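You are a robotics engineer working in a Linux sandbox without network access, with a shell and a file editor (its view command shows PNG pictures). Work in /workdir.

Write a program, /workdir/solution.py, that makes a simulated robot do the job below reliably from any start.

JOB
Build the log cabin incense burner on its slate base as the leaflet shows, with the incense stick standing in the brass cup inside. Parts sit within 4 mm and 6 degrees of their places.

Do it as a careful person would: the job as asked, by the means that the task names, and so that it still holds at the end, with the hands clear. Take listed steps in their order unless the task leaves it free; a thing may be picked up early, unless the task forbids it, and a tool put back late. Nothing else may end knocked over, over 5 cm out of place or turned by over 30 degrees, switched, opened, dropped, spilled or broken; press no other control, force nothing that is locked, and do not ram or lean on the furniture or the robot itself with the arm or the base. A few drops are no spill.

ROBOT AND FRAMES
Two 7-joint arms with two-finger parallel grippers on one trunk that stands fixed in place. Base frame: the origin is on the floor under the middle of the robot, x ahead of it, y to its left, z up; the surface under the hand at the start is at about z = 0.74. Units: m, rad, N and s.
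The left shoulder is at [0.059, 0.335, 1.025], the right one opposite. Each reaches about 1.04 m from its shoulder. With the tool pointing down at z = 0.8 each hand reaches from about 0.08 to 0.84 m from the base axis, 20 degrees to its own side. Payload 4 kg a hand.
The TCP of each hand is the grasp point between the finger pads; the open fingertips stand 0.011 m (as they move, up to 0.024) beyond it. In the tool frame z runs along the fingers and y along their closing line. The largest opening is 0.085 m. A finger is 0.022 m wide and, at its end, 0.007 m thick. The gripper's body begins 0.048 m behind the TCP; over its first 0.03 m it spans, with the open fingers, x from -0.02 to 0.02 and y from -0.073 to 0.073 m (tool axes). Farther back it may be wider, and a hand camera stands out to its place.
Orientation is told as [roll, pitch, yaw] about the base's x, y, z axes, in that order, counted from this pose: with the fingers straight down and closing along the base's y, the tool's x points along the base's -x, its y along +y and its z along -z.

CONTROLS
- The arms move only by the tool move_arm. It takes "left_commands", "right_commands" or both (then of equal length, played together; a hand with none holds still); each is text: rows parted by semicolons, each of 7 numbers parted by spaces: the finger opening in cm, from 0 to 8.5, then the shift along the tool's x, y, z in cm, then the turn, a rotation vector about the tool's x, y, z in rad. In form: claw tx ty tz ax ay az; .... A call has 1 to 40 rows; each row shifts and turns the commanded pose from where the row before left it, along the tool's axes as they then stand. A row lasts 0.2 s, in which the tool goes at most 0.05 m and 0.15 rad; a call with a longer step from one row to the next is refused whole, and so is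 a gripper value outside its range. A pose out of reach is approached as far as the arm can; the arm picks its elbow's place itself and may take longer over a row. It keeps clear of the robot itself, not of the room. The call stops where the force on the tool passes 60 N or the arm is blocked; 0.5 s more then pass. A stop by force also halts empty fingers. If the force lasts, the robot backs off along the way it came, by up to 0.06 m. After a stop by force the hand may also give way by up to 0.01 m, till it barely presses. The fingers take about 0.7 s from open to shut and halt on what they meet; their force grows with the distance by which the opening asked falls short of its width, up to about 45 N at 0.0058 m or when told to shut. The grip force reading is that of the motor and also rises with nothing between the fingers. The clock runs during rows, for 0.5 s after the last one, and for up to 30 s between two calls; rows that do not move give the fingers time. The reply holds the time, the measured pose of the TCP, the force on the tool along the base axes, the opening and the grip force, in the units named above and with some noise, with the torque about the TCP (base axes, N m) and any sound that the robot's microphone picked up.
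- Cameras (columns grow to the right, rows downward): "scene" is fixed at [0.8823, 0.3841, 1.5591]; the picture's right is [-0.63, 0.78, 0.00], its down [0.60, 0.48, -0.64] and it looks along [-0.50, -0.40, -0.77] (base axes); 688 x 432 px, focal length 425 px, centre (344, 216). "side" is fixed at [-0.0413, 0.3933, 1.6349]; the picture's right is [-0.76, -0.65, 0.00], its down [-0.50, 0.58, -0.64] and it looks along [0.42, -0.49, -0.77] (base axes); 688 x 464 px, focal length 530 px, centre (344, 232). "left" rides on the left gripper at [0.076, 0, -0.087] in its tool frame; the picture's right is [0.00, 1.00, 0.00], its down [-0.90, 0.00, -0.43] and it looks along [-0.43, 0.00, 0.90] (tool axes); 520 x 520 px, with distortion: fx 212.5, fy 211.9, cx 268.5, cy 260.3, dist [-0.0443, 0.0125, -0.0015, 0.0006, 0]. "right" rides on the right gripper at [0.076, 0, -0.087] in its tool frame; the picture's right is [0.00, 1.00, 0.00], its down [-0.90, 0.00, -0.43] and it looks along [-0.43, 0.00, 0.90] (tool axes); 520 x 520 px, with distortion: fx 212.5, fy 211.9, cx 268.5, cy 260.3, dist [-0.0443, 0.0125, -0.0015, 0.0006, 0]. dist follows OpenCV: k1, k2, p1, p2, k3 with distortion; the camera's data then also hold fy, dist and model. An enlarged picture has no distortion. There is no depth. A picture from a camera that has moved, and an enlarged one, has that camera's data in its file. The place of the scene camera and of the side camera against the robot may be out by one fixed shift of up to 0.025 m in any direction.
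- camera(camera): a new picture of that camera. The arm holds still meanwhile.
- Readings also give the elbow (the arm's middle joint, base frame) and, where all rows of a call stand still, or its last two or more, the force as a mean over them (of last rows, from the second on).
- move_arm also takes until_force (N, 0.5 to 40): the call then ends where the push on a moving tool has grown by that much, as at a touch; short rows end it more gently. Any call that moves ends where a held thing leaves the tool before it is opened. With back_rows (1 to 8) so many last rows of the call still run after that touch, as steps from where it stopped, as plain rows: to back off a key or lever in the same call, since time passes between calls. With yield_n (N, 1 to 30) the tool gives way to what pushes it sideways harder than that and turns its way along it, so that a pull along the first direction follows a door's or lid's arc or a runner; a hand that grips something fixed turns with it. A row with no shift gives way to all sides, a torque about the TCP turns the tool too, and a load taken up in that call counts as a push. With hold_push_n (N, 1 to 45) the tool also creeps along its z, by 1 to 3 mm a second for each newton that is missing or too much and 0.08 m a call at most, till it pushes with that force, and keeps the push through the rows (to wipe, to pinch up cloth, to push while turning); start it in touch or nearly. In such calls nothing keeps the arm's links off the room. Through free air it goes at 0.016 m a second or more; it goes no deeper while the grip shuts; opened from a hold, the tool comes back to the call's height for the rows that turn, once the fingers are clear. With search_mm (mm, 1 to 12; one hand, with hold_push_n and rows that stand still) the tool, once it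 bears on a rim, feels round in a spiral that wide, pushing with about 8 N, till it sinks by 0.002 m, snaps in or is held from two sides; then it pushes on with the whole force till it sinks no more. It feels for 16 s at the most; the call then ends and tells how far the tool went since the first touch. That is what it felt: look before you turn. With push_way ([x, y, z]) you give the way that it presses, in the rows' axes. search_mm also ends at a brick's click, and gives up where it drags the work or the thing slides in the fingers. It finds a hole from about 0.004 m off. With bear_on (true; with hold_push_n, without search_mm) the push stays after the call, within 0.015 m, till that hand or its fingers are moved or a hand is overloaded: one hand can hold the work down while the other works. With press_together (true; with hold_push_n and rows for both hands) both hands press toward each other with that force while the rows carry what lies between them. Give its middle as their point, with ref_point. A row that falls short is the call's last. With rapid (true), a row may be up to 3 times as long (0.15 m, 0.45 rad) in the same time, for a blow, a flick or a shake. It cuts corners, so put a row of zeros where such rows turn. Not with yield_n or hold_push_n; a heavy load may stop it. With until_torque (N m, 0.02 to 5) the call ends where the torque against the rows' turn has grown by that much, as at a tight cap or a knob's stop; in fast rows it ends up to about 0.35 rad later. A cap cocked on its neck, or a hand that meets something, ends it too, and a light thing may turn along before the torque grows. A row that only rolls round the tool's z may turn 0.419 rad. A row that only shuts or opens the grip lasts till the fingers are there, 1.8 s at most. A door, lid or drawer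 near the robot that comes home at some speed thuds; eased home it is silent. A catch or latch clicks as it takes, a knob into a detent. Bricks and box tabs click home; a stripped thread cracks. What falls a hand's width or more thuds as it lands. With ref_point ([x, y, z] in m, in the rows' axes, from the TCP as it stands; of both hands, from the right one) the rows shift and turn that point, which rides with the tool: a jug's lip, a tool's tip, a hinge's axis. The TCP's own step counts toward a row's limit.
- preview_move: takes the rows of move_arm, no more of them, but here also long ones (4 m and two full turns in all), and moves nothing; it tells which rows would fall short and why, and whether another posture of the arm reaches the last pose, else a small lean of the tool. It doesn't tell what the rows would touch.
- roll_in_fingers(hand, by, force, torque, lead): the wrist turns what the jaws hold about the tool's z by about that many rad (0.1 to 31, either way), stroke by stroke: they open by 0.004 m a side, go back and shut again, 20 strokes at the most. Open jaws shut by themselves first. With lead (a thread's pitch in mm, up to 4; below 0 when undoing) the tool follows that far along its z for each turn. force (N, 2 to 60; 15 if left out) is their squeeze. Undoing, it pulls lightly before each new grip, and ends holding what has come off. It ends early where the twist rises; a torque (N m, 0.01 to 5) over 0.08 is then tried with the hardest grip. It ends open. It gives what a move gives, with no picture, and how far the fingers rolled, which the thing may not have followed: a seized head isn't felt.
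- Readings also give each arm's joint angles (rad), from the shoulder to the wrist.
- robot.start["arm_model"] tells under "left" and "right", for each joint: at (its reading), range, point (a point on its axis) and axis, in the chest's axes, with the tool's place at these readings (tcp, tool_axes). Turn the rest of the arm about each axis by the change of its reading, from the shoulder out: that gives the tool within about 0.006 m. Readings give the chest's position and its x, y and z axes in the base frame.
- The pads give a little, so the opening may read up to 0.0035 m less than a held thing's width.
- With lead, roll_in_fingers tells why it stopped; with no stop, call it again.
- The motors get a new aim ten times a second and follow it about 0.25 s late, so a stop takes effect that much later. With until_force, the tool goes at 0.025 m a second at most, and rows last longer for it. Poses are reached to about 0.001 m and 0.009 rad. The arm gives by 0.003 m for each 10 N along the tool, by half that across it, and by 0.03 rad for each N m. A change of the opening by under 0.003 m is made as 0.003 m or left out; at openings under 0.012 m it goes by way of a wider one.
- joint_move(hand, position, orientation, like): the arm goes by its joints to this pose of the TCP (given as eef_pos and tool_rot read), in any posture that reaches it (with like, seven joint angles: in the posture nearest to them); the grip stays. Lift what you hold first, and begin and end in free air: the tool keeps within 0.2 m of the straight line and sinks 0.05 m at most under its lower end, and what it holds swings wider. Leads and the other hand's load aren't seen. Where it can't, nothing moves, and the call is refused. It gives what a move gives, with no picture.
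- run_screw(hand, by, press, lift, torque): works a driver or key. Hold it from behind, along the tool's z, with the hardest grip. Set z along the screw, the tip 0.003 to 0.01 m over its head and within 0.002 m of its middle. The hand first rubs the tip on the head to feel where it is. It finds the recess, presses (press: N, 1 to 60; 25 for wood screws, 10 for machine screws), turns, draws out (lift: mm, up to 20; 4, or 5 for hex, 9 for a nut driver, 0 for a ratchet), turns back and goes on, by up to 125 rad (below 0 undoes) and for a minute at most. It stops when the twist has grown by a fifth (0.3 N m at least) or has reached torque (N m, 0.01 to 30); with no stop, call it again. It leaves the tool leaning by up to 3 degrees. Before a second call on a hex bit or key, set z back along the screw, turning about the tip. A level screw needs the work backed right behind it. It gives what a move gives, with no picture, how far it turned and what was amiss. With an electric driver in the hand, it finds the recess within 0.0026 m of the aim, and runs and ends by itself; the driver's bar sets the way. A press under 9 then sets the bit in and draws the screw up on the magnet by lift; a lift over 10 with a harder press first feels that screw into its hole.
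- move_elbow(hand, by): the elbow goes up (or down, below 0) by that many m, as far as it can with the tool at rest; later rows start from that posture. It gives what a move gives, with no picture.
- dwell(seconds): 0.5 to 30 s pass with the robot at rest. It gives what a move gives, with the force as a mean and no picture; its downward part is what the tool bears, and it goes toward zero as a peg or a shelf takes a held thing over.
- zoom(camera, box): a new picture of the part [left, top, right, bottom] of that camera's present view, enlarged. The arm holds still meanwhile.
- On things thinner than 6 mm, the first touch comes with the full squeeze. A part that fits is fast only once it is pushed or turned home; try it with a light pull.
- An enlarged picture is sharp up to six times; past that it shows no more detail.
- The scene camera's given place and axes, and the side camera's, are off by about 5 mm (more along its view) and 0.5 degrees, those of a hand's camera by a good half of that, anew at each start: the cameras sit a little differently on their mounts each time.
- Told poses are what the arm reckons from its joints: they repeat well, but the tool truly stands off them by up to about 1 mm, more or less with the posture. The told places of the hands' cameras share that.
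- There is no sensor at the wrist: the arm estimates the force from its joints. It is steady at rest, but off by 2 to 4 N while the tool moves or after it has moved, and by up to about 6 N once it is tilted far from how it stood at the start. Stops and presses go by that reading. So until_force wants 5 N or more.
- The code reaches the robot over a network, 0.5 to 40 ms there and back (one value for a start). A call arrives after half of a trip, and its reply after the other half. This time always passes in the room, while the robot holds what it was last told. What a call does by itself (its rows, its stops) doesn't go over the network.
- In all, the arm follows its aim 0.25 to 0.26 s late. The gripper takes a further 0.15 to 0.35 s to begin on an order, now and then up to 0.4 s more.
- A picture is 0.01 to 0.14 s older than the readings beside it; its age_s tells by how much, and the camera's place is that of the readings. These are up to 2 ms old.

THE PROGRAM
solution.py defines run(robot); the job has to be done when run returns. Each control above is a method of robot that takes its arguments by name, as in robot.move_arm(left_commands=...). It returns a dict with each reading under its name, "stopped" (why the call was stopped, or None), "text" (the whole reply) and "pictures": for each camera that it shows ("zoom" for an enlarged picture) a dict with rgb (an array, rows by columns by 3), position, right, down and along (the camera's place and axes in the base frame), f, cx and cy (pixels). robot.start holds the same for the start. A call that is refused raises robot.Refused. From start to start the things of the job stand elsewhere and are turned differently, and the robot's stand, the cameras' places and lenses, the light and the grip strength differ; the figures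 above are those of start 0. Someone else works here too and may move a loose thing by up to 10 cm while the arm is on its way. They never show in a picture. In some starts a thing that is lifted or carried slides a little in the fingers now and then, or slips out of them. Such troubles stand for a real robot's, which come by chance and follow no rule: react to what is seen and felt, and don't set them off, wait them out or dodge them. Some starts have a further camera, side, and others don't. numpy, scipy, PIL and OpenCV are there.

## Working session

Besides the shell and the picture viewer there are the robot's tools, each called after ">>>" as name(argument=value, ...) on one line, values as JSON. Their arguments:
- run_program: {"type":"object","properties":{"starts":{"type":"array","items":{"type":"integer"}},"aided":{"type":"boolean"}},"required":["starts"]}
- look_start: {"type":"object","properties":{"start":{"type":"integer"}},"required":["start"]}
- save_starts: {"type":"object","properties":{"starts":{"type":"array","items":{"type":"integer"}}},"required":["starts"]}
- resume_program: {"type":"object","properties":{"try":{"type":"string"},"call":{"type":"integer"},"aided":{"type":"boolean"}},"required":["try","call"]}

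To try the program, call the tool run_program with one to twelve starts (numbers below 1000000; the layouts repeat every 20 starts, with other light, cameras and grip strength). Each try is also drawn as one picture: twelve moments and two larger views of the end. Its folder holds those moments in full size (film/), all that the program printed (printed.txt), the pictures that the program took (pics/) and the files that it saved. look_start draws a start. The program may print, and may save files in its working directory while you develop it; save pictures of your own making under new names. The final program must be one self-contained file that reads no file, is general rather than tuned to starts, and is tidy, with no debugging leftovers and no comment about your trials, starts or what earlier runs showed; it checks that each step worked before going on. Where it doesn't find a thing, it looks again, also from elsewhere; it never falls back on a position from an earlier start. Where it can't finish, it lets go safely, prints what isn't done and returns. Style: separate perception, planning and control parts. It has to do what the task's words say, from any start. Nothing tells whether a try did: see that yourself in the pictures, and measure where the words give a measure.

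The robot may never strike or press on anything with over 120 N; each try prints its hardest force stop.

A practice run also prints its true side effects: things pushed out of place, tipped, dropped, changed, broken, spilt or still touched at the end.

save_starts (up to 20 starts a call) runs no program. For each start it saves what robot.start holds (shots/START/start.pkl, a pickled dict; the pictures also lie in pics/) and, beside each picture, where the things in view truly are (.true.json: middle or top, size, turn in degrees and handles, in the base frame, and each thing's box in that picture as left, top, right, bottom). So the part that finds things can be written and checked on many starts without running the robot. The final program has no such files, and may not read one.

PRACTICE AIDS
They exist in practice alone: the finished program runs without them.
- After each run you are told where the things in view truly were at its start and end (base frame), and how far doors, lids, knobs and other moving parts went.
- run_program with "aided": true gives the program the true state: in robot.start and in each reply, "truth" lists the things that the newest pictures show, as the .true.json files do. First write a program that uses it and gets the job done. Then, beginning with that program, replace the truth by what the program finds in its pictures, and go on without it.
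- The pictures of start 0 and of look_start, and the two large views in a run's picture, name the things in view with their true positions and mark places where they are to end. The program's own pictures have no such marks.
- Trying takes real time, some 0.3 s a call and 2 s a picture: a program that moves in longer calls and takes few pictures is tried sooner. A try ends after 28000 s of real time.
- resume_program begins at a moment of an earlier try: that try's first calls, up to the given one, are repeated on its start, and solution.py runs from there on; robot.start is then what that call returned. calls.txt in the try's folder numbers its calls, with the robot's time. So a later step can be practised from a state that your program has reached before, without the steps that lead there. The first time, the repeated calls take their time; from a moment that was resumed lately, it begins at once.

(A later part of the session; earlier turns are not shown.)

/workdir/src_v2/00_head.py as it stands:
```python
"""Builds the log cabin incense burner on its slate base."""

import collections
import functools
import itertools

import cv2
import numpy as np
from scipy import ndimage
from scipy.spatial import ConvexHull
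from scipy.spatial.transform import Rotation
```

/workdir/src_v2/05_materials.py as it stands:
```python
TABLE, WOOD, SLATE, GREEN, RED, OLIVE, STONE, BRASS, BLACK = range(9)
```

```bash
cd /workdir && for s in 14 15 18; do echo == $s; grep -B4 -A9 TROUBLE runs/012_start$s/trace.txt | grep -v "fit \|explain" | cut -c1-250; done
```

```text
== 14
 330.2 #258   grasp #13 gap 32.0 sq 19
 332.1 #260 TROUBLE the roof slipped out of the fingers [715 -265 983] 1.9s after grasp ['stopped in row 5 (right hand): the held thing left the tool; the comma']
 333.3 #261 REVIEW [715 -265]
 343.1 #269 stray 4s roof -> roof 0.95 [729 -287 786] r0;
 343.1 #269 reviewed 5s built 12 missing [] TRUE
 343.1 #269 PICK 0s right roof 0.95 [729 -287 786] r0; of 12 z [0.00 -0.00 -1.00] open 46 cost 0.3
 358.6 #276   move right True  left [-0.3 -0.3 -0.1] 0.1deg F [1.2 -0.2 1.5] gap 46.4 sq 0
== 15
  93.8 #54   grasp #2 gap 26.0 sq 25
  95.2 #56 TROUBLE the short log slipped out of the fingers [514 -211 881] 1.4s after grasp ['stopped in row 5 (right hand): the held thing left the tool; the comma']
  96.3 #57 REVIEW [514 -211]
 104.3 #65 stray 3s short log -> short log 0.99 [526 -269 753] r0;
 104.3 #65 reviewed 4s built 1 missing [] TRUE
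 104.3 #65 PICK 0s right short log 0.97 [444 -491 753] r0; of 168 z [0.00 0.00 -1.00] open 40 cost 0.9
 114.2 #69 TROUBLE the short log is not where it was [445 -492 754] 20.4s after grasp []
 115.5 #70 REVIEW [445 -492]
 125.0 #78 stray 3s short log -> short log 0.96 [410 -553 753] r0;
 125.0 #78 reviewed 3s built 1 missing [] TRUE
 125.0 #78 PICK 0s right short log 0.96 [410 -553 753] r0; of 168 z [0.00 0.00 -1.00] open 40 cost 0.9
== 18
 178.7 #145   move left True  left [2.2 2.4 -1.9] 0.4deg F [-1.1 1.0 2.8] gap 26.0 sq 28
 180.0 #146 TROUBLE the short log does not go into its place [488 -69 809] 14.4s after grasp []
 180.0 #146 LANDING 0s short log 1.00 [480 -180 753] r0;
 185.3 #150   move left False stopped in row 1 (left hand): the force on the tool changed by as much as was asked; the c left [0.4 0.1 -3.3] 0.3deg F [-0.9 0.9 0.4] gap 26.0 sq 28
 187.6 #152 REVIEW [480 -180]
--
 238.0 #192   grasp #8 gap 26.0 sq 27
 240.2 #194 TROUBLE the short log slipped out of the fingers [396 -277 888] 2.2s after grasp ['heard: thud', 'stopped in row 8 (right hand): the held thing left the tool; the comma']
 241.4 #195 REVIEW [396 -277]
 251.6 #203 stray 3s short log -> short log 0.87 [375 -327 753] r0;
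 251.6 #203 reviewed 3s built 6 missing [] TRUE
 251.6 #203 PICK 0s right short log 0.87 [375 -327 753] r0; of 168 z [-0.06 -0.20 -0.98] open 40 cost 1.5
 262.6 #208   move right True  left [0.4 0.0 0.1] 0.4deg F [0.2 1.6 3.4] gap 40.5 sq 0
```

```bash
cd /workdir && wc -l src/*.py && cat src/80_job.py
```

```text
   13 src/00_head.py
    3 src/05_materials.py
  158 src/10_geometry.py
  150 src/20_kit.py
  145 src/30_pictures.py
  146 src/40_fit.py
  179 src/50_search.py
  121 src/52_strays.py
   77 src/60_reach.py
   94 src/62_scene.py
   95 src/64_grips.py
  127 src/66_plan.py
   40 src/68_paths.py
  150 src/70_control.py
  188 src/75_lookout.py
  207 src/80_job.py
 1893 total


# ---------------------------------------------------------------------------
# The job
# ---------------------------------------------------------------------------

TOUCH = 8.0
MOST_SETBACKS = 22


class Builder:
    def __init__(self, robot):
        self.scene = Scene()
        self.crew = Crew(robot, self.scene)
        self.lookout = Lookout(self.crew, self.scene)

    def pick(self, plan):
        arm, part, grip = self.crew.use(plan.arm), plan.part, plan.grip
        arm.opening = plan.opening
        self.crew.travel(arm, backed(part.pose @ grip.take, 0.06))
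        part = self.lookout.sight(arm, part)
        top = apply(part.pose, part.kind.hull.points)[:, 2].max() - TABLE_TOP
        rise = top + 0.008 - lowest(hand_solid(round(plan.opening / MM)), part.pose @ grip.take)
        arm.go([backed(part.pose @ grip.take, rise)], settle=2)
        part = self.lookout.sight(arm, part)
        take = part.pose @ grip.take
        arm.go([backed(take, rise - 0.004), take], until_force=TOUCH)
        arm.grasp(grip.load)
        self.scene.remove(part)
        if not self.lookout.sight_load(arm):
            arm.release()
            arm.setbacks.append(take)
            raise Trouble(f"the {part.kind.name} does not sit in the fingers as it should", take[:3, 3])
        return arm

    def aim(self, arm, slots):
        """Looks at the load and the cabin, and plans how to bring them together."""
        if not self.lookout.sight_load(arm):
            arm.send([np.zeros(6)])
            raise Trouble(f"the {arm.load.kind.name} has shifted in the fingers", arm.tool[:3, 3])
        self.lookout.sight_cabin(arm)
        return self.seat_for(arm, slots)

    def seat_for(self, arm, slots):
        seat = plan_seat(self.scene, arm, arm.load, slots, self.scene.cloud())
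        if np.isinf(seat.cost):
            raise Trouble(f"the {arm.load.kind.name} cannot be put in as it is held", arm.tool[:3, 3])
        return seat

    def put_in(self, arm, slots):
        """Brings the load to one of the slots, lets it down and checks that it sits."""
        scene, kind = self.scene, arm.load.kind

        def tool_at(offset):
            return scene.base @ shifted(seat.place, offset) @ inverse(arm.load.held)

        seat = self.seat_for(arm, slots)
        slot = seat.slot
        self.crew.travel(arm, tool_at(slot.entry + 0.02 * UP))
        seat = self.aim(arm, [slot])
        arm.go([tool_at(slot.entry + 0.01 * UP), tool_at(slot.entry)], settle=2)
        for push in (TOUCH, TOUCH, 1.6 * TOUCH):
            seat = self.aim(arm, [slot])
            home = tool_at(-0.0005 * UP)
            arm.move([tool_at((slot.entry[2] - 0.003) * UP), home], until_force=push, settle=1)
            if distance(arm.tool, home) < 0.0035:
                break
            arm.go([backed(arm.tool, 0.004), tool_at(slot.entry)], settle=2)
        else:
            arm.setbacks.append(home)
            raise Trouble(f"the {kind.name} does not go into its place", home[:3, 3])
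        arm.release()
        arm.back_off(settle=2)
        picture = self.lookout.sight_cabin(arm, [(kind.solid, scene.base @ slot.place)])
        scene.built.append(slot)
        if not self.lookout.sits(picture, slot):
            raise Trouble(f"the {kind.name} may not sit right", home[:3, 3])

    def put_down(self, arm):
        """Sets the load down on a free place of the table; gives that spot."""
        kind = arm.load.kind
        landing = plan_landing(self.scene, arm, arm.load)
        if landing is None:
            raise Stuck(f"there is no place to put the {kind.name} down")
        self.crew.travel(arm, landing.pose @ inverse(arm.load.held))
        sure = self.lookout.sight_load(arm)
        down = landing.pose @ inverse(arm.load.held)
        arm.go([shifted(down, (0.015 if sure else 0.05) * UP)])
        arm.move([shifted(down, -0.002 * UP)], until_force=6.0)
        arm.release()
        self.scene.add(landing)
        arm.back_off()
        return landing.pose[:2, 3]

    def roll(self, log, arm, start, end):
        """Rolls a log a quarter turn under the fingertips; gives the spot."""
        self.crew.use(arm)
        arm.opening = ROLL_OPENING
        self.crew.travel(arm, backed(start, 0.06))
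        seen = self.lookout.sight(arm, log)
        moved = seen.pose @ inverse(log.pose)
        arm.go([backed(moved @ start, 0.012)])
        arm.move([moved @ start, moved @ end], until_force=25.0)
        arm.back_off()
        self.scene.remove(seen)
        return log.pose[:2, 3]

    def fetch(self, parts, slots):
        """Moves one of the parts straight into one of the slots; tells whether there was a way."""
        scene, cloud = self.scene, self.scene.cloud(parts)
        plan = plan_pick(scene, self.crew.arms, parts, upright_grips(slots[0].kind),
                         lambda arm, load: plan_seat(scene, arm, load, slots, cloud).cost)
        if plan is None:
            return False
        if plan.part.kind is ROOF:
            self.look_before_roofing(plan, slots[0])
        self.put_in(self.pick(plan), slots)
        return True

    def look_before_roofing(self, plan, slot):
        """The roof will hide the cabin, so that is measured beforehand, from the same pose."""
        scene, arm = self.scene, self.crew.use(plan.arm)
        seat = plan_seat(scene, arm, plan.grip.load, [slot], scene.cloud([plan.part]))
        arm.opening = WIDE_OPEN
        self.crew.travel(arm, scene.base @ shifted(seat.place, 0.03 * UP) @ inverse(plan.grip.load.held))
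        self.lookout.sight_cabin(arm)

    def rearrange(self, parts):
        """Brings a part into a better position on the table; gives the spot where it then is."""
        scene, arms = self.scene, self.crew.arms

        def relay(part, rests):
            return plan_pick(scene, arms, [part], any_grips(part.kind),
                             lambda arm, load: min((cost for _, _, cost in lies(load, rests)), default=np.inf))

        for part in parts:
            plan = relay(part, [0])
            if plan is None and part.kind in LOGS and part.rest is not None:
                rolling = plan_roll(scene, arms, part)
                if rolling:
                    return self.roll(part, *rolling)
            plan = plan or relay(part, range(1, len(part.kind.rests)))
            if plan:
                return self.put_down(self.pick(plan))
        raise Stuck(f"there is no way to take the {parts[0].kind.name}")

    def advance(self, slots):
        """Takes the next step towards filling the slots; gives a spot that needs a new look, if any."""
        scene, kind = self.scene, slots[0].kind
        parts = scene.in_the_way()[:1] or [find for find in scene.loose if find.kind is kind]
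        if not parts:
            raise Stuck(f"the {kind.name} was not found")
        if parts[0].kind is not kind or not self.fetch(parts, slots):
            return self.rearrange(parts)
        last_chance = all(slot.kind is ROOF for slot in scene.open_slots())
        return scene.base[:2, 3] if last_chance else None

    def take_stock(self, spot):
        """Frees the hands and looks at what may have changed round a spot."""
        for arm in self.crew.arms:
            if arm.load:
                self.lookout.look_over(self.put_down(arm))
            elif not arm.parked:
                arm.back_off()
        self.lookout.look_over(spot)

    def build(self):
        self.lookout.survey()
        spot = None
        for _ in range(len(SLOTS) + MOST_SETBACKS):
            try:
                if spot is not None or self.scene.missing():
                    self.take_stock(spot)
                slots = self.scene.open_slots()
                if not slots:
                    return
                spot = self.advance(slots)
            except Trouble as trouble:
                print(f"{trouble}; looking again")
                spot = trouble.spot
        raise Stuck("too much has gone wrong")

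    def finish(self):
        """Sets down what is still held, and takes the hands clear."""
        for arm in self.crew.arms:
            with contextlib.suppress(Trouble, Stuck):
                if arm.load:
                    self.put_down(arm)
            with contextlib.suppress(Trouble):
                if arm.load:
                    arm.move([shifted(arm.tool, (TABLE_TOP - arm.tool[2, 3]) * UP)], until_force=6.0)
                    arm.release()
                    arm.back_off()
            with contextlib.suppress(Trouble):
                if not arm.parked:
                    self.crew.park(arm)


def run(robot):
    builder = Builder(robot)
    try:
        builder.build()
    except (Stuck, Trouble) as reason:
        print(f"stopped: {reason}")
    builder.finish()
    left = [slot.kind.name for slot in SLOTS if slot not in builder.scene.built]
    print(f"not done: {', '.join(left)}" if left else "the cabin is built")
```

```bash
cd /workdir && cat src/75_lookout.py
```

```text
# ---------------------------------------------------------------------------
# Looking: keeps the scene up to date with the hands' cameras
# ---------------------------------------------------------------------------

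SURVEY_HEIGHT, REVIEW_HEIGHT, CLOSE_HEIGHT = 0.43, 0.31, 0.24
REVIEW_REACH = 0.26
SURE, LIKELY, DOUBTFUL = 0.8, 0.55, 0.3
CABIN_DOUBT = np.array([0.01, 0.01, 0.0008, 0.002, 0.002, 0.1])
ASKEW = np.array([0.003, 0.003, 0.0012, 0.03, 0.03, 0.06])
LOOSE_IN_HAND = np.array([0.008, 0.0006, 0.008, 0.02, 0.2, 0.02])
SUNK_IN_HAND = np.array([0.001, 0.0004, 0.008, 0.006, 0.012, 0.01])
FAST_IN_HAND = np.array([0.001, 0.0004, 0.0007, 0.006, 0.012, 0.01])
SLIDES = [(x, 0, z, 0, a, 0) for x, z, a in ((0.014, 0, 0), (-0.014, 0, 0), (0, 0.01, 0), (0, 0, 0.2), (0, 0, -0.2))]


def fit_with_retries(picture, kind, guess, others, frame, doubt, reaches, steps):
    """Fits a part; unless that is convincing, also from guesses moved by these steps in `frame`."""
    best = fit_shape([picture], kind.shape, guess, others, frame, doubt, reaches)
    for step in steps if best.score < 0.87 else ():
        moved = frame @ nudged(np.eye(4), np.array(step, float)) @ inverse(frame) @ guess
        fit = fit_shape([picture], kind.shape, moved, others, frame, doubt, reaches)
        if fit.score > best.score + 0.08:
            best = fit
    return best


class Lookout:
    def __init__(self, crew, scene):
        self.crew, self.scene = crew, scene

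    def view(self, arm, spot, height, twist=0.0, lean=0.0, points=None):
        """A picture from over a spot, or from as near to there as the hand gets."""
        arm.opening = WIDE_OPEN
        try:
            self.crew.travel(arm, view_pose(arm, spot, height, twist, lean))
        except Trouble:
            arm.back_off(settle=2)
        return arm.look(points, 0.02)

    def calibrate(self, arm):
        """Finds the base, and from several views of it the error of the camera's mount."""
        twist = np.sign(arm.twist)
        for x, y in ((0.45, 0.08), (0.55, -0.02), (0.45, 0.25), (0.45, 0.08)):
            first = self.view(arm, (x, y * arm.sign), SURVEY_HEIGHT, 1.8 * twist)
            arm.eye.white, arm.eye.error = table_colour(first), np.zeros(6)
            for base in search([first], Volume([first], WORK_AREA), [BASE]):
                self.scene.base = base.pose
                corners = apply(base.pose, BASE.hull.points)
                close = [self.view(arm, base.pose[:2, 3], CLOSE_HEIGHT, share * twist, lean, corners)
                         for share, lean in ((1.9, 0.0), (-1.5, 0.0), (0.0, 0.3))]
                fit = fit_shape([first, *close], BASE.shape, base.pose, eye=arm.eye, reaches=(14, 7, 3, 1.5, 1.2))
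                if fit.score > SURE:
                    self.scene.base = fit.pose
                    return first
        raise Stuck("the slate base was not found")

    def survey(self):
        """Finds the table's edges and all that stands on it."""
        scene, pictures = self.scene, []
        for arm in self.crew.arms:
            self.crew.use(arm)
            pictures.append(self.calibrate(arm))
            pictures += [self.view(arm, (x, y * arm.sign), SURVEY_HEIGHT, lean=lean)
                         for x, y, lean in ((0.68, 0.1, 0.25), (0.68, 0.4, 0.2), (0.44, 0.42, 0.0))]
        leaflet = search(pictures, Volume(pictures, WORK_AREA), [LEAFLET], scene.finds())
        scene.table = Volume(pictures, WORK_AREA, leaflet).table_outline()
        for arm in self.crew.arms:
            arm.eye.table = scene.table
        scene.loose = leaflet + search(pictures, Volume(pictures, WORK_AREA, leaflet), PARTS, scene.finds() + leaflet)

    def look_over(self, spot=None):
        """Looks closely round a spot, and then all over the table as long as a part is missing."""
        spots = [np.array(p) for p in itertools.product((0.38, 0.62), (0, 0.26, -0.26, 0.5, -0.5))]
        if spot is not None:
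            self.review(spot)
            spots.sort(key=lambda other: np.linalg.norm(other - spot))
        for other in spots:
            if self.scene.missing():
                self.review(other)

    def review(self, spot):
        """Makes sure of everything near a spot, from four sides."""
        scene, arm = self.scene, self.crew.arm_for(spot)
        out = unit(spot - arm.reach.shoulder[:2])
        pictures = [self.view(arm, spot + ahead * out + aside * out[::-1] * [-1, 1], REVIEW_HEIGHT)
                    for ahead, aside in ((-0.04, 0.0), (0.05, 0.12), (0.14, 0.0), (0.05, -0.12))]
        area = np.array([spot - REVIEW_REACH, spot + REVIEW_REACH])

        def near(T):
            return np.linalg.norm(T[:2, 3] - spot) < REVIEW_REACH - 0.04

        if near(scene.base):
            self.find_cabin(pictures, area)
        self.find_missing(pictures, area)
        for find in [find for find in scene.loose if find.kind in PARTS and near(find.pose)]:
            scene.remove(find)
            self.find_again(pictures, area, find)
        for slot in scene.exposed() if near(scene.base) else ():
            scene.built.remove(slot)
            self.find_again(pictures, area, Find(slot.kind, scene.base @ slot.place))
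        self.find_missing(pictures, area)

    def find_cabin(self, pictures, area):
        scene = self.scene

        def fitted(guess):
            return fit_shape(best_views(pictures, BASE, guess, 4), scene.cabin(), guess, reaches=(10, 4, 2))

        fit = fitted(scene.base)
        if fit.score < LIKELY:
            fit = max([fit, *map(fitted, Volume(pictures, area).matches(BASE, 8))], key=lambda fit: fit.score)
        if fit.score > DOUBTFUL:
            scene.base = fit.pose

    def find_missing(self, pictures, area):
        scene = self.scene
        for kind in scene.missing():
            find = search_stray(pictures, kind, scene.finds(), scene.places(kind), area)
            if find.score > LIKELY:
                scene.add(find)

    def find_again(self, pictures, area, old):
        """Notes a part anew: about where it was or, if it does not show there, where it does."""
        scene, kind = self.scene, old.kind
        if refit(pictures, kind, old.pose, scene.finds(), SEAT_PLAY, (2,)).seen < 10:
            return scene.add(old)
        best = explain(pictures, kind, old.pose, scene.finds(), scene.places(kind))
        if best.score < LIKELY:
            stray = search_stray(pictures, kind, scene.finds(), scene.places(kind), area)
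            if stray.score > max(LIKELY, best.score + 0.15):
                best = stray
        return scene.add(best) if best.score > DOUBTFUL else None

    def sight(self, arm, part):
        """A loose part as the arm's camera sees it now."""
        scene, kind = self.scene, part.kind
        picture = arm.look(apply(part.pose, kind.hull.points), 0.02)
        frame = pose(apply(part.pose, kind.solid.middle))
        steps = [np.r_[shift * part.pose[:3, 0], 0, 0, 0] for shift in (0.015, -0.015)] if kind in LOGS else ()
        others = scene.finds([part])
        fit = fit_with_retries(picture, kind, part.pose, solids(others), frame,
                               ASKEW if part.rest is None else ON_TABLE, (7, 3, 1.2), steps)
        if fit.score < min(0.6, 0.75 * part.score) or not ends_agree([picture], part._replace(pose=fit.pose), others):
            raise Trouble(f"the {kind.name} is not where it was", frame[:3, 3])
        scene.remove(part)
        scene.loose.append(part._replace(pose=fit.pose))
        return scene.loose[-1]

    def sight_load(self, arm):
        """Sees where the part sits in the hand: as before, sunk a little, or moved anyhow between the
        pads, whichever is the least change that fits. Tells whether it was made out."""
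        kind, others = arm.load.kind, solids(self.scene.finds())
        picture = arm.look(apply(arm.tool @ arm.load.held, kind.hull.points), 0.015)
        arm.tool = tool = picture.tool
        believed = tool @ arm.load.held
        down = unit(tool[2, 1] * tool[:3, 1] - UP)
        frame = pose(tool[:3, 3], np.c_[np.cross(tool[:3, 1], down), tool[:3, 1], down])
        fits = [fit_shape([picture], kind.shape, believed, others, frame, FAST_IN_HAND, (2.5, 1.2)),
                fit_shape([picture], kind.shape, believed, others, frame, SUNK_IN_HAND, (8, 3, 1.2)),
                fit_with_retries(picture, kind, believed, others, frame, LOOSE_IN_HAND, (8, 3, 1.2), SLIDES)]
        fit = fits[np.argmax([fit.score - penalty for fit, penalty in zip(fits, (0.0, 0.02, 0.05))])]
        if fit.score > DOUBTFUL:
            arm.load = arm.load._replace(held=inverse(tool) @ fit.pose)
        return fit.score > DOUBTFUL

    def sight_cabin(self, arm, others=()):
        """Sees where the cabin stands, as far as it shows; gives the picture."""
        scene = self.scene
        picture = arm.look(apply(scene.base, BASE.hull.points), 0.03)
        load = [(arm.load.kind.solid, arm.tool @ arm.load.held)] if arm.load else []
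        fit = fit_shape([picture], scene.cabin(), scene.base, [*solids(scene.loose), *load, *others],
                        doubt=CABIN_DOUBT, reaches=(6, 2.5, 1.2))
        if fit.seen > 40 and fit.score < 0.45:
            raise Trouble("the cabin is not where it was", scene.base[:3, 3])
        if fit.score > LIKELY and fit.doubt[:2].max() < 0.5 * MM:
            scene.base = fit.pose
        return picture

    def sits(self, picture, slot):
        """Whether a built part shows in its slot; one that is hidden passes."""
        kind, place = slot.kind, self.scene.base @ slot.place
        others = [find for find in self.scene.finds() if find.kind is not kind or distance(find.pose, place) > MM]
        if refit([picture], kind, place, others, SEAT_PLAY, (2,)).seen < 10:
            return True
        best = explain([picture], kind, place, others, [place])
        return best.score > 0.45 and kind.mismatch(best.pose, place) < SEATED
```

```bash
cd /workdir && cat src/00_head.py src/05_materials.py src/10_geometry.py src/20_kit.py
```

```text
"""Builds the log cabin incense burner on its slate base."""

import collections
import contextlib
import functools
import itertools

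import cv2
import numpy as np
from scipy import ndimage
from scipy.spatial import ConvexHull
from scipy.spatial.transform import Rotation

TABLE, WOOD, SLATE, GREEN, RED, OLIVE, STONE, BRASS, BLACK, FLOOR = range(10)


# ---------------------------------------------------------------------------
# Geometry: poses and solids made of convex pieces
# ---------------------------------------------------------------------------

MM = 0.001
UP = np.array([0.0, 0.0, 1.0])


def pose(position=(0, 0, 0), rotation=None):
    T = np.eye(4)
    T[:3, 3] = position
    if rotation is not None:
        T[:3, :3] = rotation
    return T


def turn(vector):
    return Rotation.from_rotvec(np.asarray(vector, float)).as_matrix()


def turn_vector(rotation):
    return Rotation.from_matrix(rotation).as_rotvec()


def about(axis, degrees):
    """A pure turn about the x, y or z axis."""
    return pose(rotation=turn(np.eye(3)["xyz".index(axis)] * np.radians(degrees)))


def inverse(T):
    return pose(-T[:3, :3].T @ T[:3, 3], T[:3, :3].T)


def apply(T, points):
    return np.asarray(points) @ T[:3, :3].T + T[:3, 3]


def shifted(T, shift):
    return pose(T[:3, 3] + shift, T[:3, :3])


def nudged(T, step):
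    """T shifted by step[:3] and turned about its own origin by step[3:]."""
    return pose(T[:3, 3] + step[:3], turn(step[3:]) @ T[:3, :3])


def between(A, B, share):
    change = turn_vector(B[:3, :3] @ A[:3, :3].T)
    return nudged(A, share * np.r_[B[:3, 3] - A[:3, 3], change])


def distance(A, B):
    return float(np.linalg.norm(A[:3, 3] - B[:3, 3]))


def angle(A, B):
    return float(np.arccos(np.clip((np.sum(A[:3, :3] * B[:3, :3]) - 1) / 2, -1, 1)))


def wrap(a):
    return (a + np.pi) % (2 * np.pi) - np.pi


def unit(v):
    return v / np.maximum(np.linalg.norm(v, axis=-1, keepdims=True), 1e-12)


class Convex:
    """The convex hull of some points (given in mm), with its faces and true edges."""

    def __init__(self, points, material):
        self.points = np.asarray(points, float) * MM
        self.material = material
        hull = ConvexHull(self.points)
        _, first = np.unique(np.round(hull.equations, 5) + 0.0, axis=0, return_index=True)
        self.planes = hull.equations[first]
        self.triangles = hull.simplices
        ends, faces = [], []
        for i, corners in enumerate(hull.simplices):
            for k, j in enumerate(hull.neighbors[i]):
                normals = hull.equations[[i, j], :3]
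                if i < j and normals[0] @ normals[1] < 0.9998:
                    ends.append(np.delete(corners, k))
                    faces.append(normals)
        self.edge_ends = np.array(ends)
        self.edge_faces = np.array(faces)


class Solid:
    """A rigid thing: the union of convex pieces."""

    def __init__(self, pieces):
        self.pieces = pieces
        self.points = np.vstack([p.points for p in pieces])
        self.low, self.high = self.points.min(0), self.points.max(0)
        self.middle = (self.low + self.high) / 2
        self.radius = np.linalg.norm(self.points - self.middle, axis=1).max()
        self.edges = np.vstack([p.points[p.edge_ends] for p in pieces])
        self.edge_faces = np.vstack([p.edge_faces for p in pieces])
        self.materials = np.array([p.material for p in pieces])
        most = max(len(p.planes) for p in pieces)
        self.planes = np.array([np.resize(p.planes, (most, 4)) for p in pieces])

    def cast(self, origin, rays):
        """Depth, face normal and material where rays from one origin first meet the solid."""
        depth = np.full(len(rays), np.inf)
        normal = np.zeros((len(rays), 3))
        material = np.full(len(rays), TABLE)
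        bounds = (np.array([self.low, self.high]) - origin)[:, None] / np.where(rays == 0, 1e-9, rays)
        near = bounds.max(0).min(1) > np.maximum(bounds.min(0).max(1), 0)
        if not near.any():
            return depth, normal, material
        height = self.planes[..., :3] @ origin + self.planes[..., 3]
        slope = np.tensordot(rays[near], self.planes[..., :3], (1, 2))
        slope[np.abs(slope) < 1e-9] = 1e-9
        reach = -height / slope
        entries = np.where(slope < 0, reach, -np.inf)
        enter = entries.max(2)
        leave = np.where(slope > 0, reach, np.inf).min(2)
        enter[(enter > leave) | (enter < 0)] = np.inf
        rows, piece = np.arange(len(enter)), enter.argmin(1)
        depth[near] = enter[rows, piece]
        normal[near] = self.planes[piece, entries[rows, piece].argmax(1), :3]
        material[near] = np.where(np.isfinite(depth[near]), self.materials[piece], TABLE)
        return depth, normal, material

    def clearance(self, points):
        """A lower bound of each point's distance from the solid; below zero inside it."""
        height = np.tensordot(points, self.planes[..., :3], (1, 2)) + self.planes[..., 3]
        return height.max(2).min(1)

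    def skin(self, spacing):
        """Points that cover the surface about evenly."""
        points = []
        for piece in self.pieces:
            for a, b, c in piece.points[piece.triangles]:
                n = int(max(np.linalg.norm([b - a, c - a, c - b], axis=1)) / spacing) + 1
                i, j = np.triu_indices(n + 1)
                points.append(a + np.outer((j - i) / n, b - a) + np.outer(i / n, c - a))
        points = np.vstack(points)
        points = points[self.clearance(points) > -0.5 * MM]
        _, first = np.unique(np.round(points / spacing), axis=0, return_index=True)
        return np.vstack([points[first], self.points[ConvexHull(self.points).vertices]])


def cast_all(bodies, origin, rays):
    """Casts rays at (solid, pose) pairs; also tells which of them each ray met (-1: none)."""
    depth = np.full(len(rays), np.inf)
    normal = np.zeros((len(rays), 3))
    material = np.full(len(rays), TABLE)
    which = np.full(len(rays), -1)
    for k, (solid, T) in enumerate(bodies):
        R = T[:3, :3]
        d, n, m = solid.cast((origin - T[:3, 3]) @ R, rays @ R)
        nearer = d < depth
        depth[nearer], material[nearer], which[nearer] = d[nearer], m[nearer], k
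        normal[nearer] = n[nearer] @ R.T
    return depth, normal, material, which


# ---------------------------------------------------------------------------
# The kit and the hand: shapes in mm
# ---------------------------------------------------------------------------

TABLE_TOP = 0.74
SLATE_TOP = 16.0
COURSE = 13.0
SHORT_WALL, LONG_WALL = 70.0, 50.0


def box(xs, ys, zs):
    return list(itertools.product(xs, ys, zs))


def both(half):
    return -half, half


def ring(radius, z, sides=20):
    return [(radius * np.cos(a), radius * np.sin(a), z) for a in np.arange(sides) * 2 * np.pi / sides]


def log_pieces(half_length, notch_at, middle=(0, 0, 0), floor=-13.0):
    """A log with a rounded square section and a chamfered notch above and below at each end."""
    def section(x, half_height=13.0, scale=1.0):
        a = np.arange(24) * np.pi / 12
        z = np.clip(13 * np.sign(np.sin(a)) * np.abs(np.sin(a)) ** 0.81, max(floor, -half_height), half_height)
        y = 13 * np.sign(np.round(np.cos(a), 6)) * np.maximum(1 - np.abs(z / 13) ** 2.47, 0) ** 0.405
        return np.c_[np.full(24, x), y * scale, z * scale] + middle

    inner, outer = notch_at - 13.6, notch_at + 13.6
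    hulls = [[section(x, 6.9) for x in both(half_length - 1)],
             [section(x, 9.5) for x in both(inner)] + [section(x) for x in both(inner - 2.6)]]
    for s in (-1, 1):
        hulls.append([section(s * outer, 9.5), section(s * (outer + 2.6)),
                      section(s * (half_length - 0.8)), section(s * half_length, scale=0.94)])
    return [Convex(np.vstack(h), WOOD) for h in hulls]


def base_pieces():
    pieces = [Convex(box(both(115), (-112, 84.6), (0, 14.8)) + box(both(114.3), (-111.3, 83.9), (SLATE_TOP,)), SLATE),
              Convex(ring(15, 15) + ring(19.1, 19.2), BRASS),
              Convex(ring(10.8, 15) + ring(10.8, 26.8), BRASS),
              Convex(box(both(29.9), (-102.9, -96.7), (15, 19.4)) + box(both(28.4), (-101.4, -98.2), (20.9,)), STONE)]
    for s in (-1, 1):
        pieces += log_pieces(97, SHORT_WALL, (0, s * LONG_WALL, SLATE_TOP), floor=-1.0)
        pieces.append(Convex(box((s * 23.2, s * 29.9), (-98, -64.7), (15, 19.4))
                             + box((s * 24.7, s * 28.4), (-98, -66.2), (20.9,)), STONE))
    return pieces


def gable_pieces():
    y = both(13)
    pieces = [Convex(box(both(74), y, (6.5, 15)) + box(both(5.5), y, (63,)), WOOD),
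              Convex(box(both(36.3), y, (2, 8)) + box(both(34.3), y, (0,)), WOOD)]
    for s in (-1, 1):
        pieces.append(Convex(box((s * 63.8, s * 74), y, (2, 8)) + box((s * 65.8, s * 74), y, (0,)), WOOD))
    return pieces


def roof_pieces():
    pieces = [Convex(box(both(105), both(7.3), (60, 73.8)), GREEN),
              Convex(box(both(16), both(16), (58.6, 78)) + box(both(16), both(16), (59,)), STONE),
              Convex(box(both(7), both(7), (77, 89.8)) + box(both(5.5), both(5.5), (92,)), BRASS)]
    for s in (-1, 1):
        pieces.append(Convex(box(both(105), (s * 86,), (0, 6.1)) + box(both(105), (0,), (59, 66.2)), GREEN))
        pieces.append(Convex(box(both(16), (s * 16,), (52, 60)) + box(both(16), (s * 4,), (60,)), STONE))
    return pieces


def chimney_pieces():
    walls = [box(both(16), (s * 7.6, s * 16), (0, 34)) for s in (-1, 1)]
    walls += [box((s * 7.6, s * 16), both(16), (0, 34)) for s in (-1, 1)]
    return [Convex(w, STONE) for w in walls] + [Convex(box(both(7.6), both(7.6), (0.2, 33.8)), BLACK)]


def doorway_pieces():
    return [Convex(box(both(22), both(15), (0.3, 15.4)), WOOD), Convex(box(both(18.9), (6.8, 14.9), (14, 56)), RED)]


def stick_pieces():
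    return [Convex(ring(6.3, 0) + ring(7, 0.8) + ring(7, 29.2) + ring(6.3, 30), OLIVE)]


def leaflet_pieces():
    return [Convex(box(both(210), both(96), (0,)) + box(both(210), (56, 58), (265,)), STONE)]


class Kind:
    """A kind of thing: its shape, how many there are, the turns that leave it looking the same, and
    the ways in which it can rest on the table (upright first, then toppled by these turns)."""

    def __init__(self, name, pieces, count=1, folds=1, flips=False, toppled=()):
        self.name, self.count, self.folds = name, count, folds
        self.solid = Solid(pieces)
        self.shape = [(self.solid, np.eye(4))]
        self.skin = self.solid.skin(0.015 if self.solid.radius > 0.2 else 0.006)
        self.hull = Solid([Convex(self.solid.points[ConvexHull(self.solid.points).vertices] / MM, TABLE)])
        turns = [np.eye(4), *(about(*way) for way in toppled)]
        self.rests = [shifted(T, -apply(T, self.hull.points)[:, 2].min() * UP) for T in turns]
        self.symmetries = [about("z", 360 * k / folds) for k in range(folds)]
        if flips:
            over = pose(self.solid.middle) @ about("x", 180) @ pose(-self.solid.middle)
            self.symmetries += [S @ over for S in self.symmetries]

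    def mismatch(self, A, B):
        """How far any point of the thing has to move to get from one pose to the other."""
        points = apply(B, self.hull.points)
        return min(np.linalg.norm(apply(A @ S, self.hull.points) - points, axis=1).max() for S in self.symmetries)


BASE = Kind("slate base", base_pieces())
STICK = Kind("incense stick", stick_pieces(), folds=20, flips=True, toppled=[("x", 90)])
SHORT_LOG = Kind("short log", log_pieces(77, LONG_WALL), count=4, folds=2, flips=True, toppled=[("x", 90)])
LONG_LOG = Kind("long log", log_pieces(97, SHORT_WALL), count=4, folds=2, flips=True, toppled=[("x", 90)])
DOORWAY = Kind("doorway", doorway_pieces(), toppled=[("x", -90), ("x", 118), ("y", 90), ("y", -90)])
GABLE = Kind("gable", gable_pieces(), count=2, folds=2, toppled=[("x", 90), ("y", 145)])
ROOF = Kind("roof", roof_pieces(), folds=2, toppled=[("x", 133)])
CHIMNEY = Kind("chimney", chimney_pieces(), folds=4, flips=True, toppled=[("x", 90)])
LEAFLET = Kind("leaflet", leaflet_pieces())
PARTS = (ROOF, GABLE, LONG_LOG, SHORT_LOG, DOORWAY, CHIMNEY, STICK)
LOGS = (SHORT_LOG, LONG_LOG)


def fingertip(gap):
    """How far the fingertips stand beyond the TCP at this opening: they swing on a link."""
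    return 0.024 - 0.05715 + np.sqrt(0.05715 ** 2 - max(gap / 2 - 0.005, 0) ** 2)


@functools.lru_cache(maxsize=None)
def hand_solid(gap_mm, with_camera=True):
    """The gripper and the wrist in the tool frame."""
    h, t = gap_mm / 2, fingertip(gap_mm * MM) / MM
    hulls = [box(both(21), both(32), (-47,)) + box(both(21), both(40), (-62,)) + ring(40, -80, 8) + ring(42, -140, 8),
             ring(48, -140, 8) + ring(48, -350, 8)]
    for s in (-1, 1):
        def across(*ys):
            return [s * y for y in ys]
        hulls += [box(both(11), across(h, h + 7), (t,)) + box(both(11), across(h + 10), (t - 6,))
                  + box(both(11), across(h, h + 12), (t - 38,)),
                  box(both(13), across(h + 2, h + 14), (t - 36,)) + box(both(14), across(h + 1, h + 14), (t - 50,))
                  + box(both(14), across(h + 32), (t - 44, t - 58)),
                  box(both(19), across(h + 1, h + 14), (t - 48,)) + box(both(19), across(6, 20), (-82,)),
                  box(both(14), across(h + 22, h + 34), (t - 52,)) + box(both(14), across(36, h / 2 + 52), (-70,))]
    if with_camera:
        hulls += [box((58, 104), both(20), (-122, -72)) + box((35,), both(20), (-135, -110)),
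                  box((40, 90), both(48), (-185, -148))]
    return Solid([Convex(points, BLACK) for points in hulls])
```

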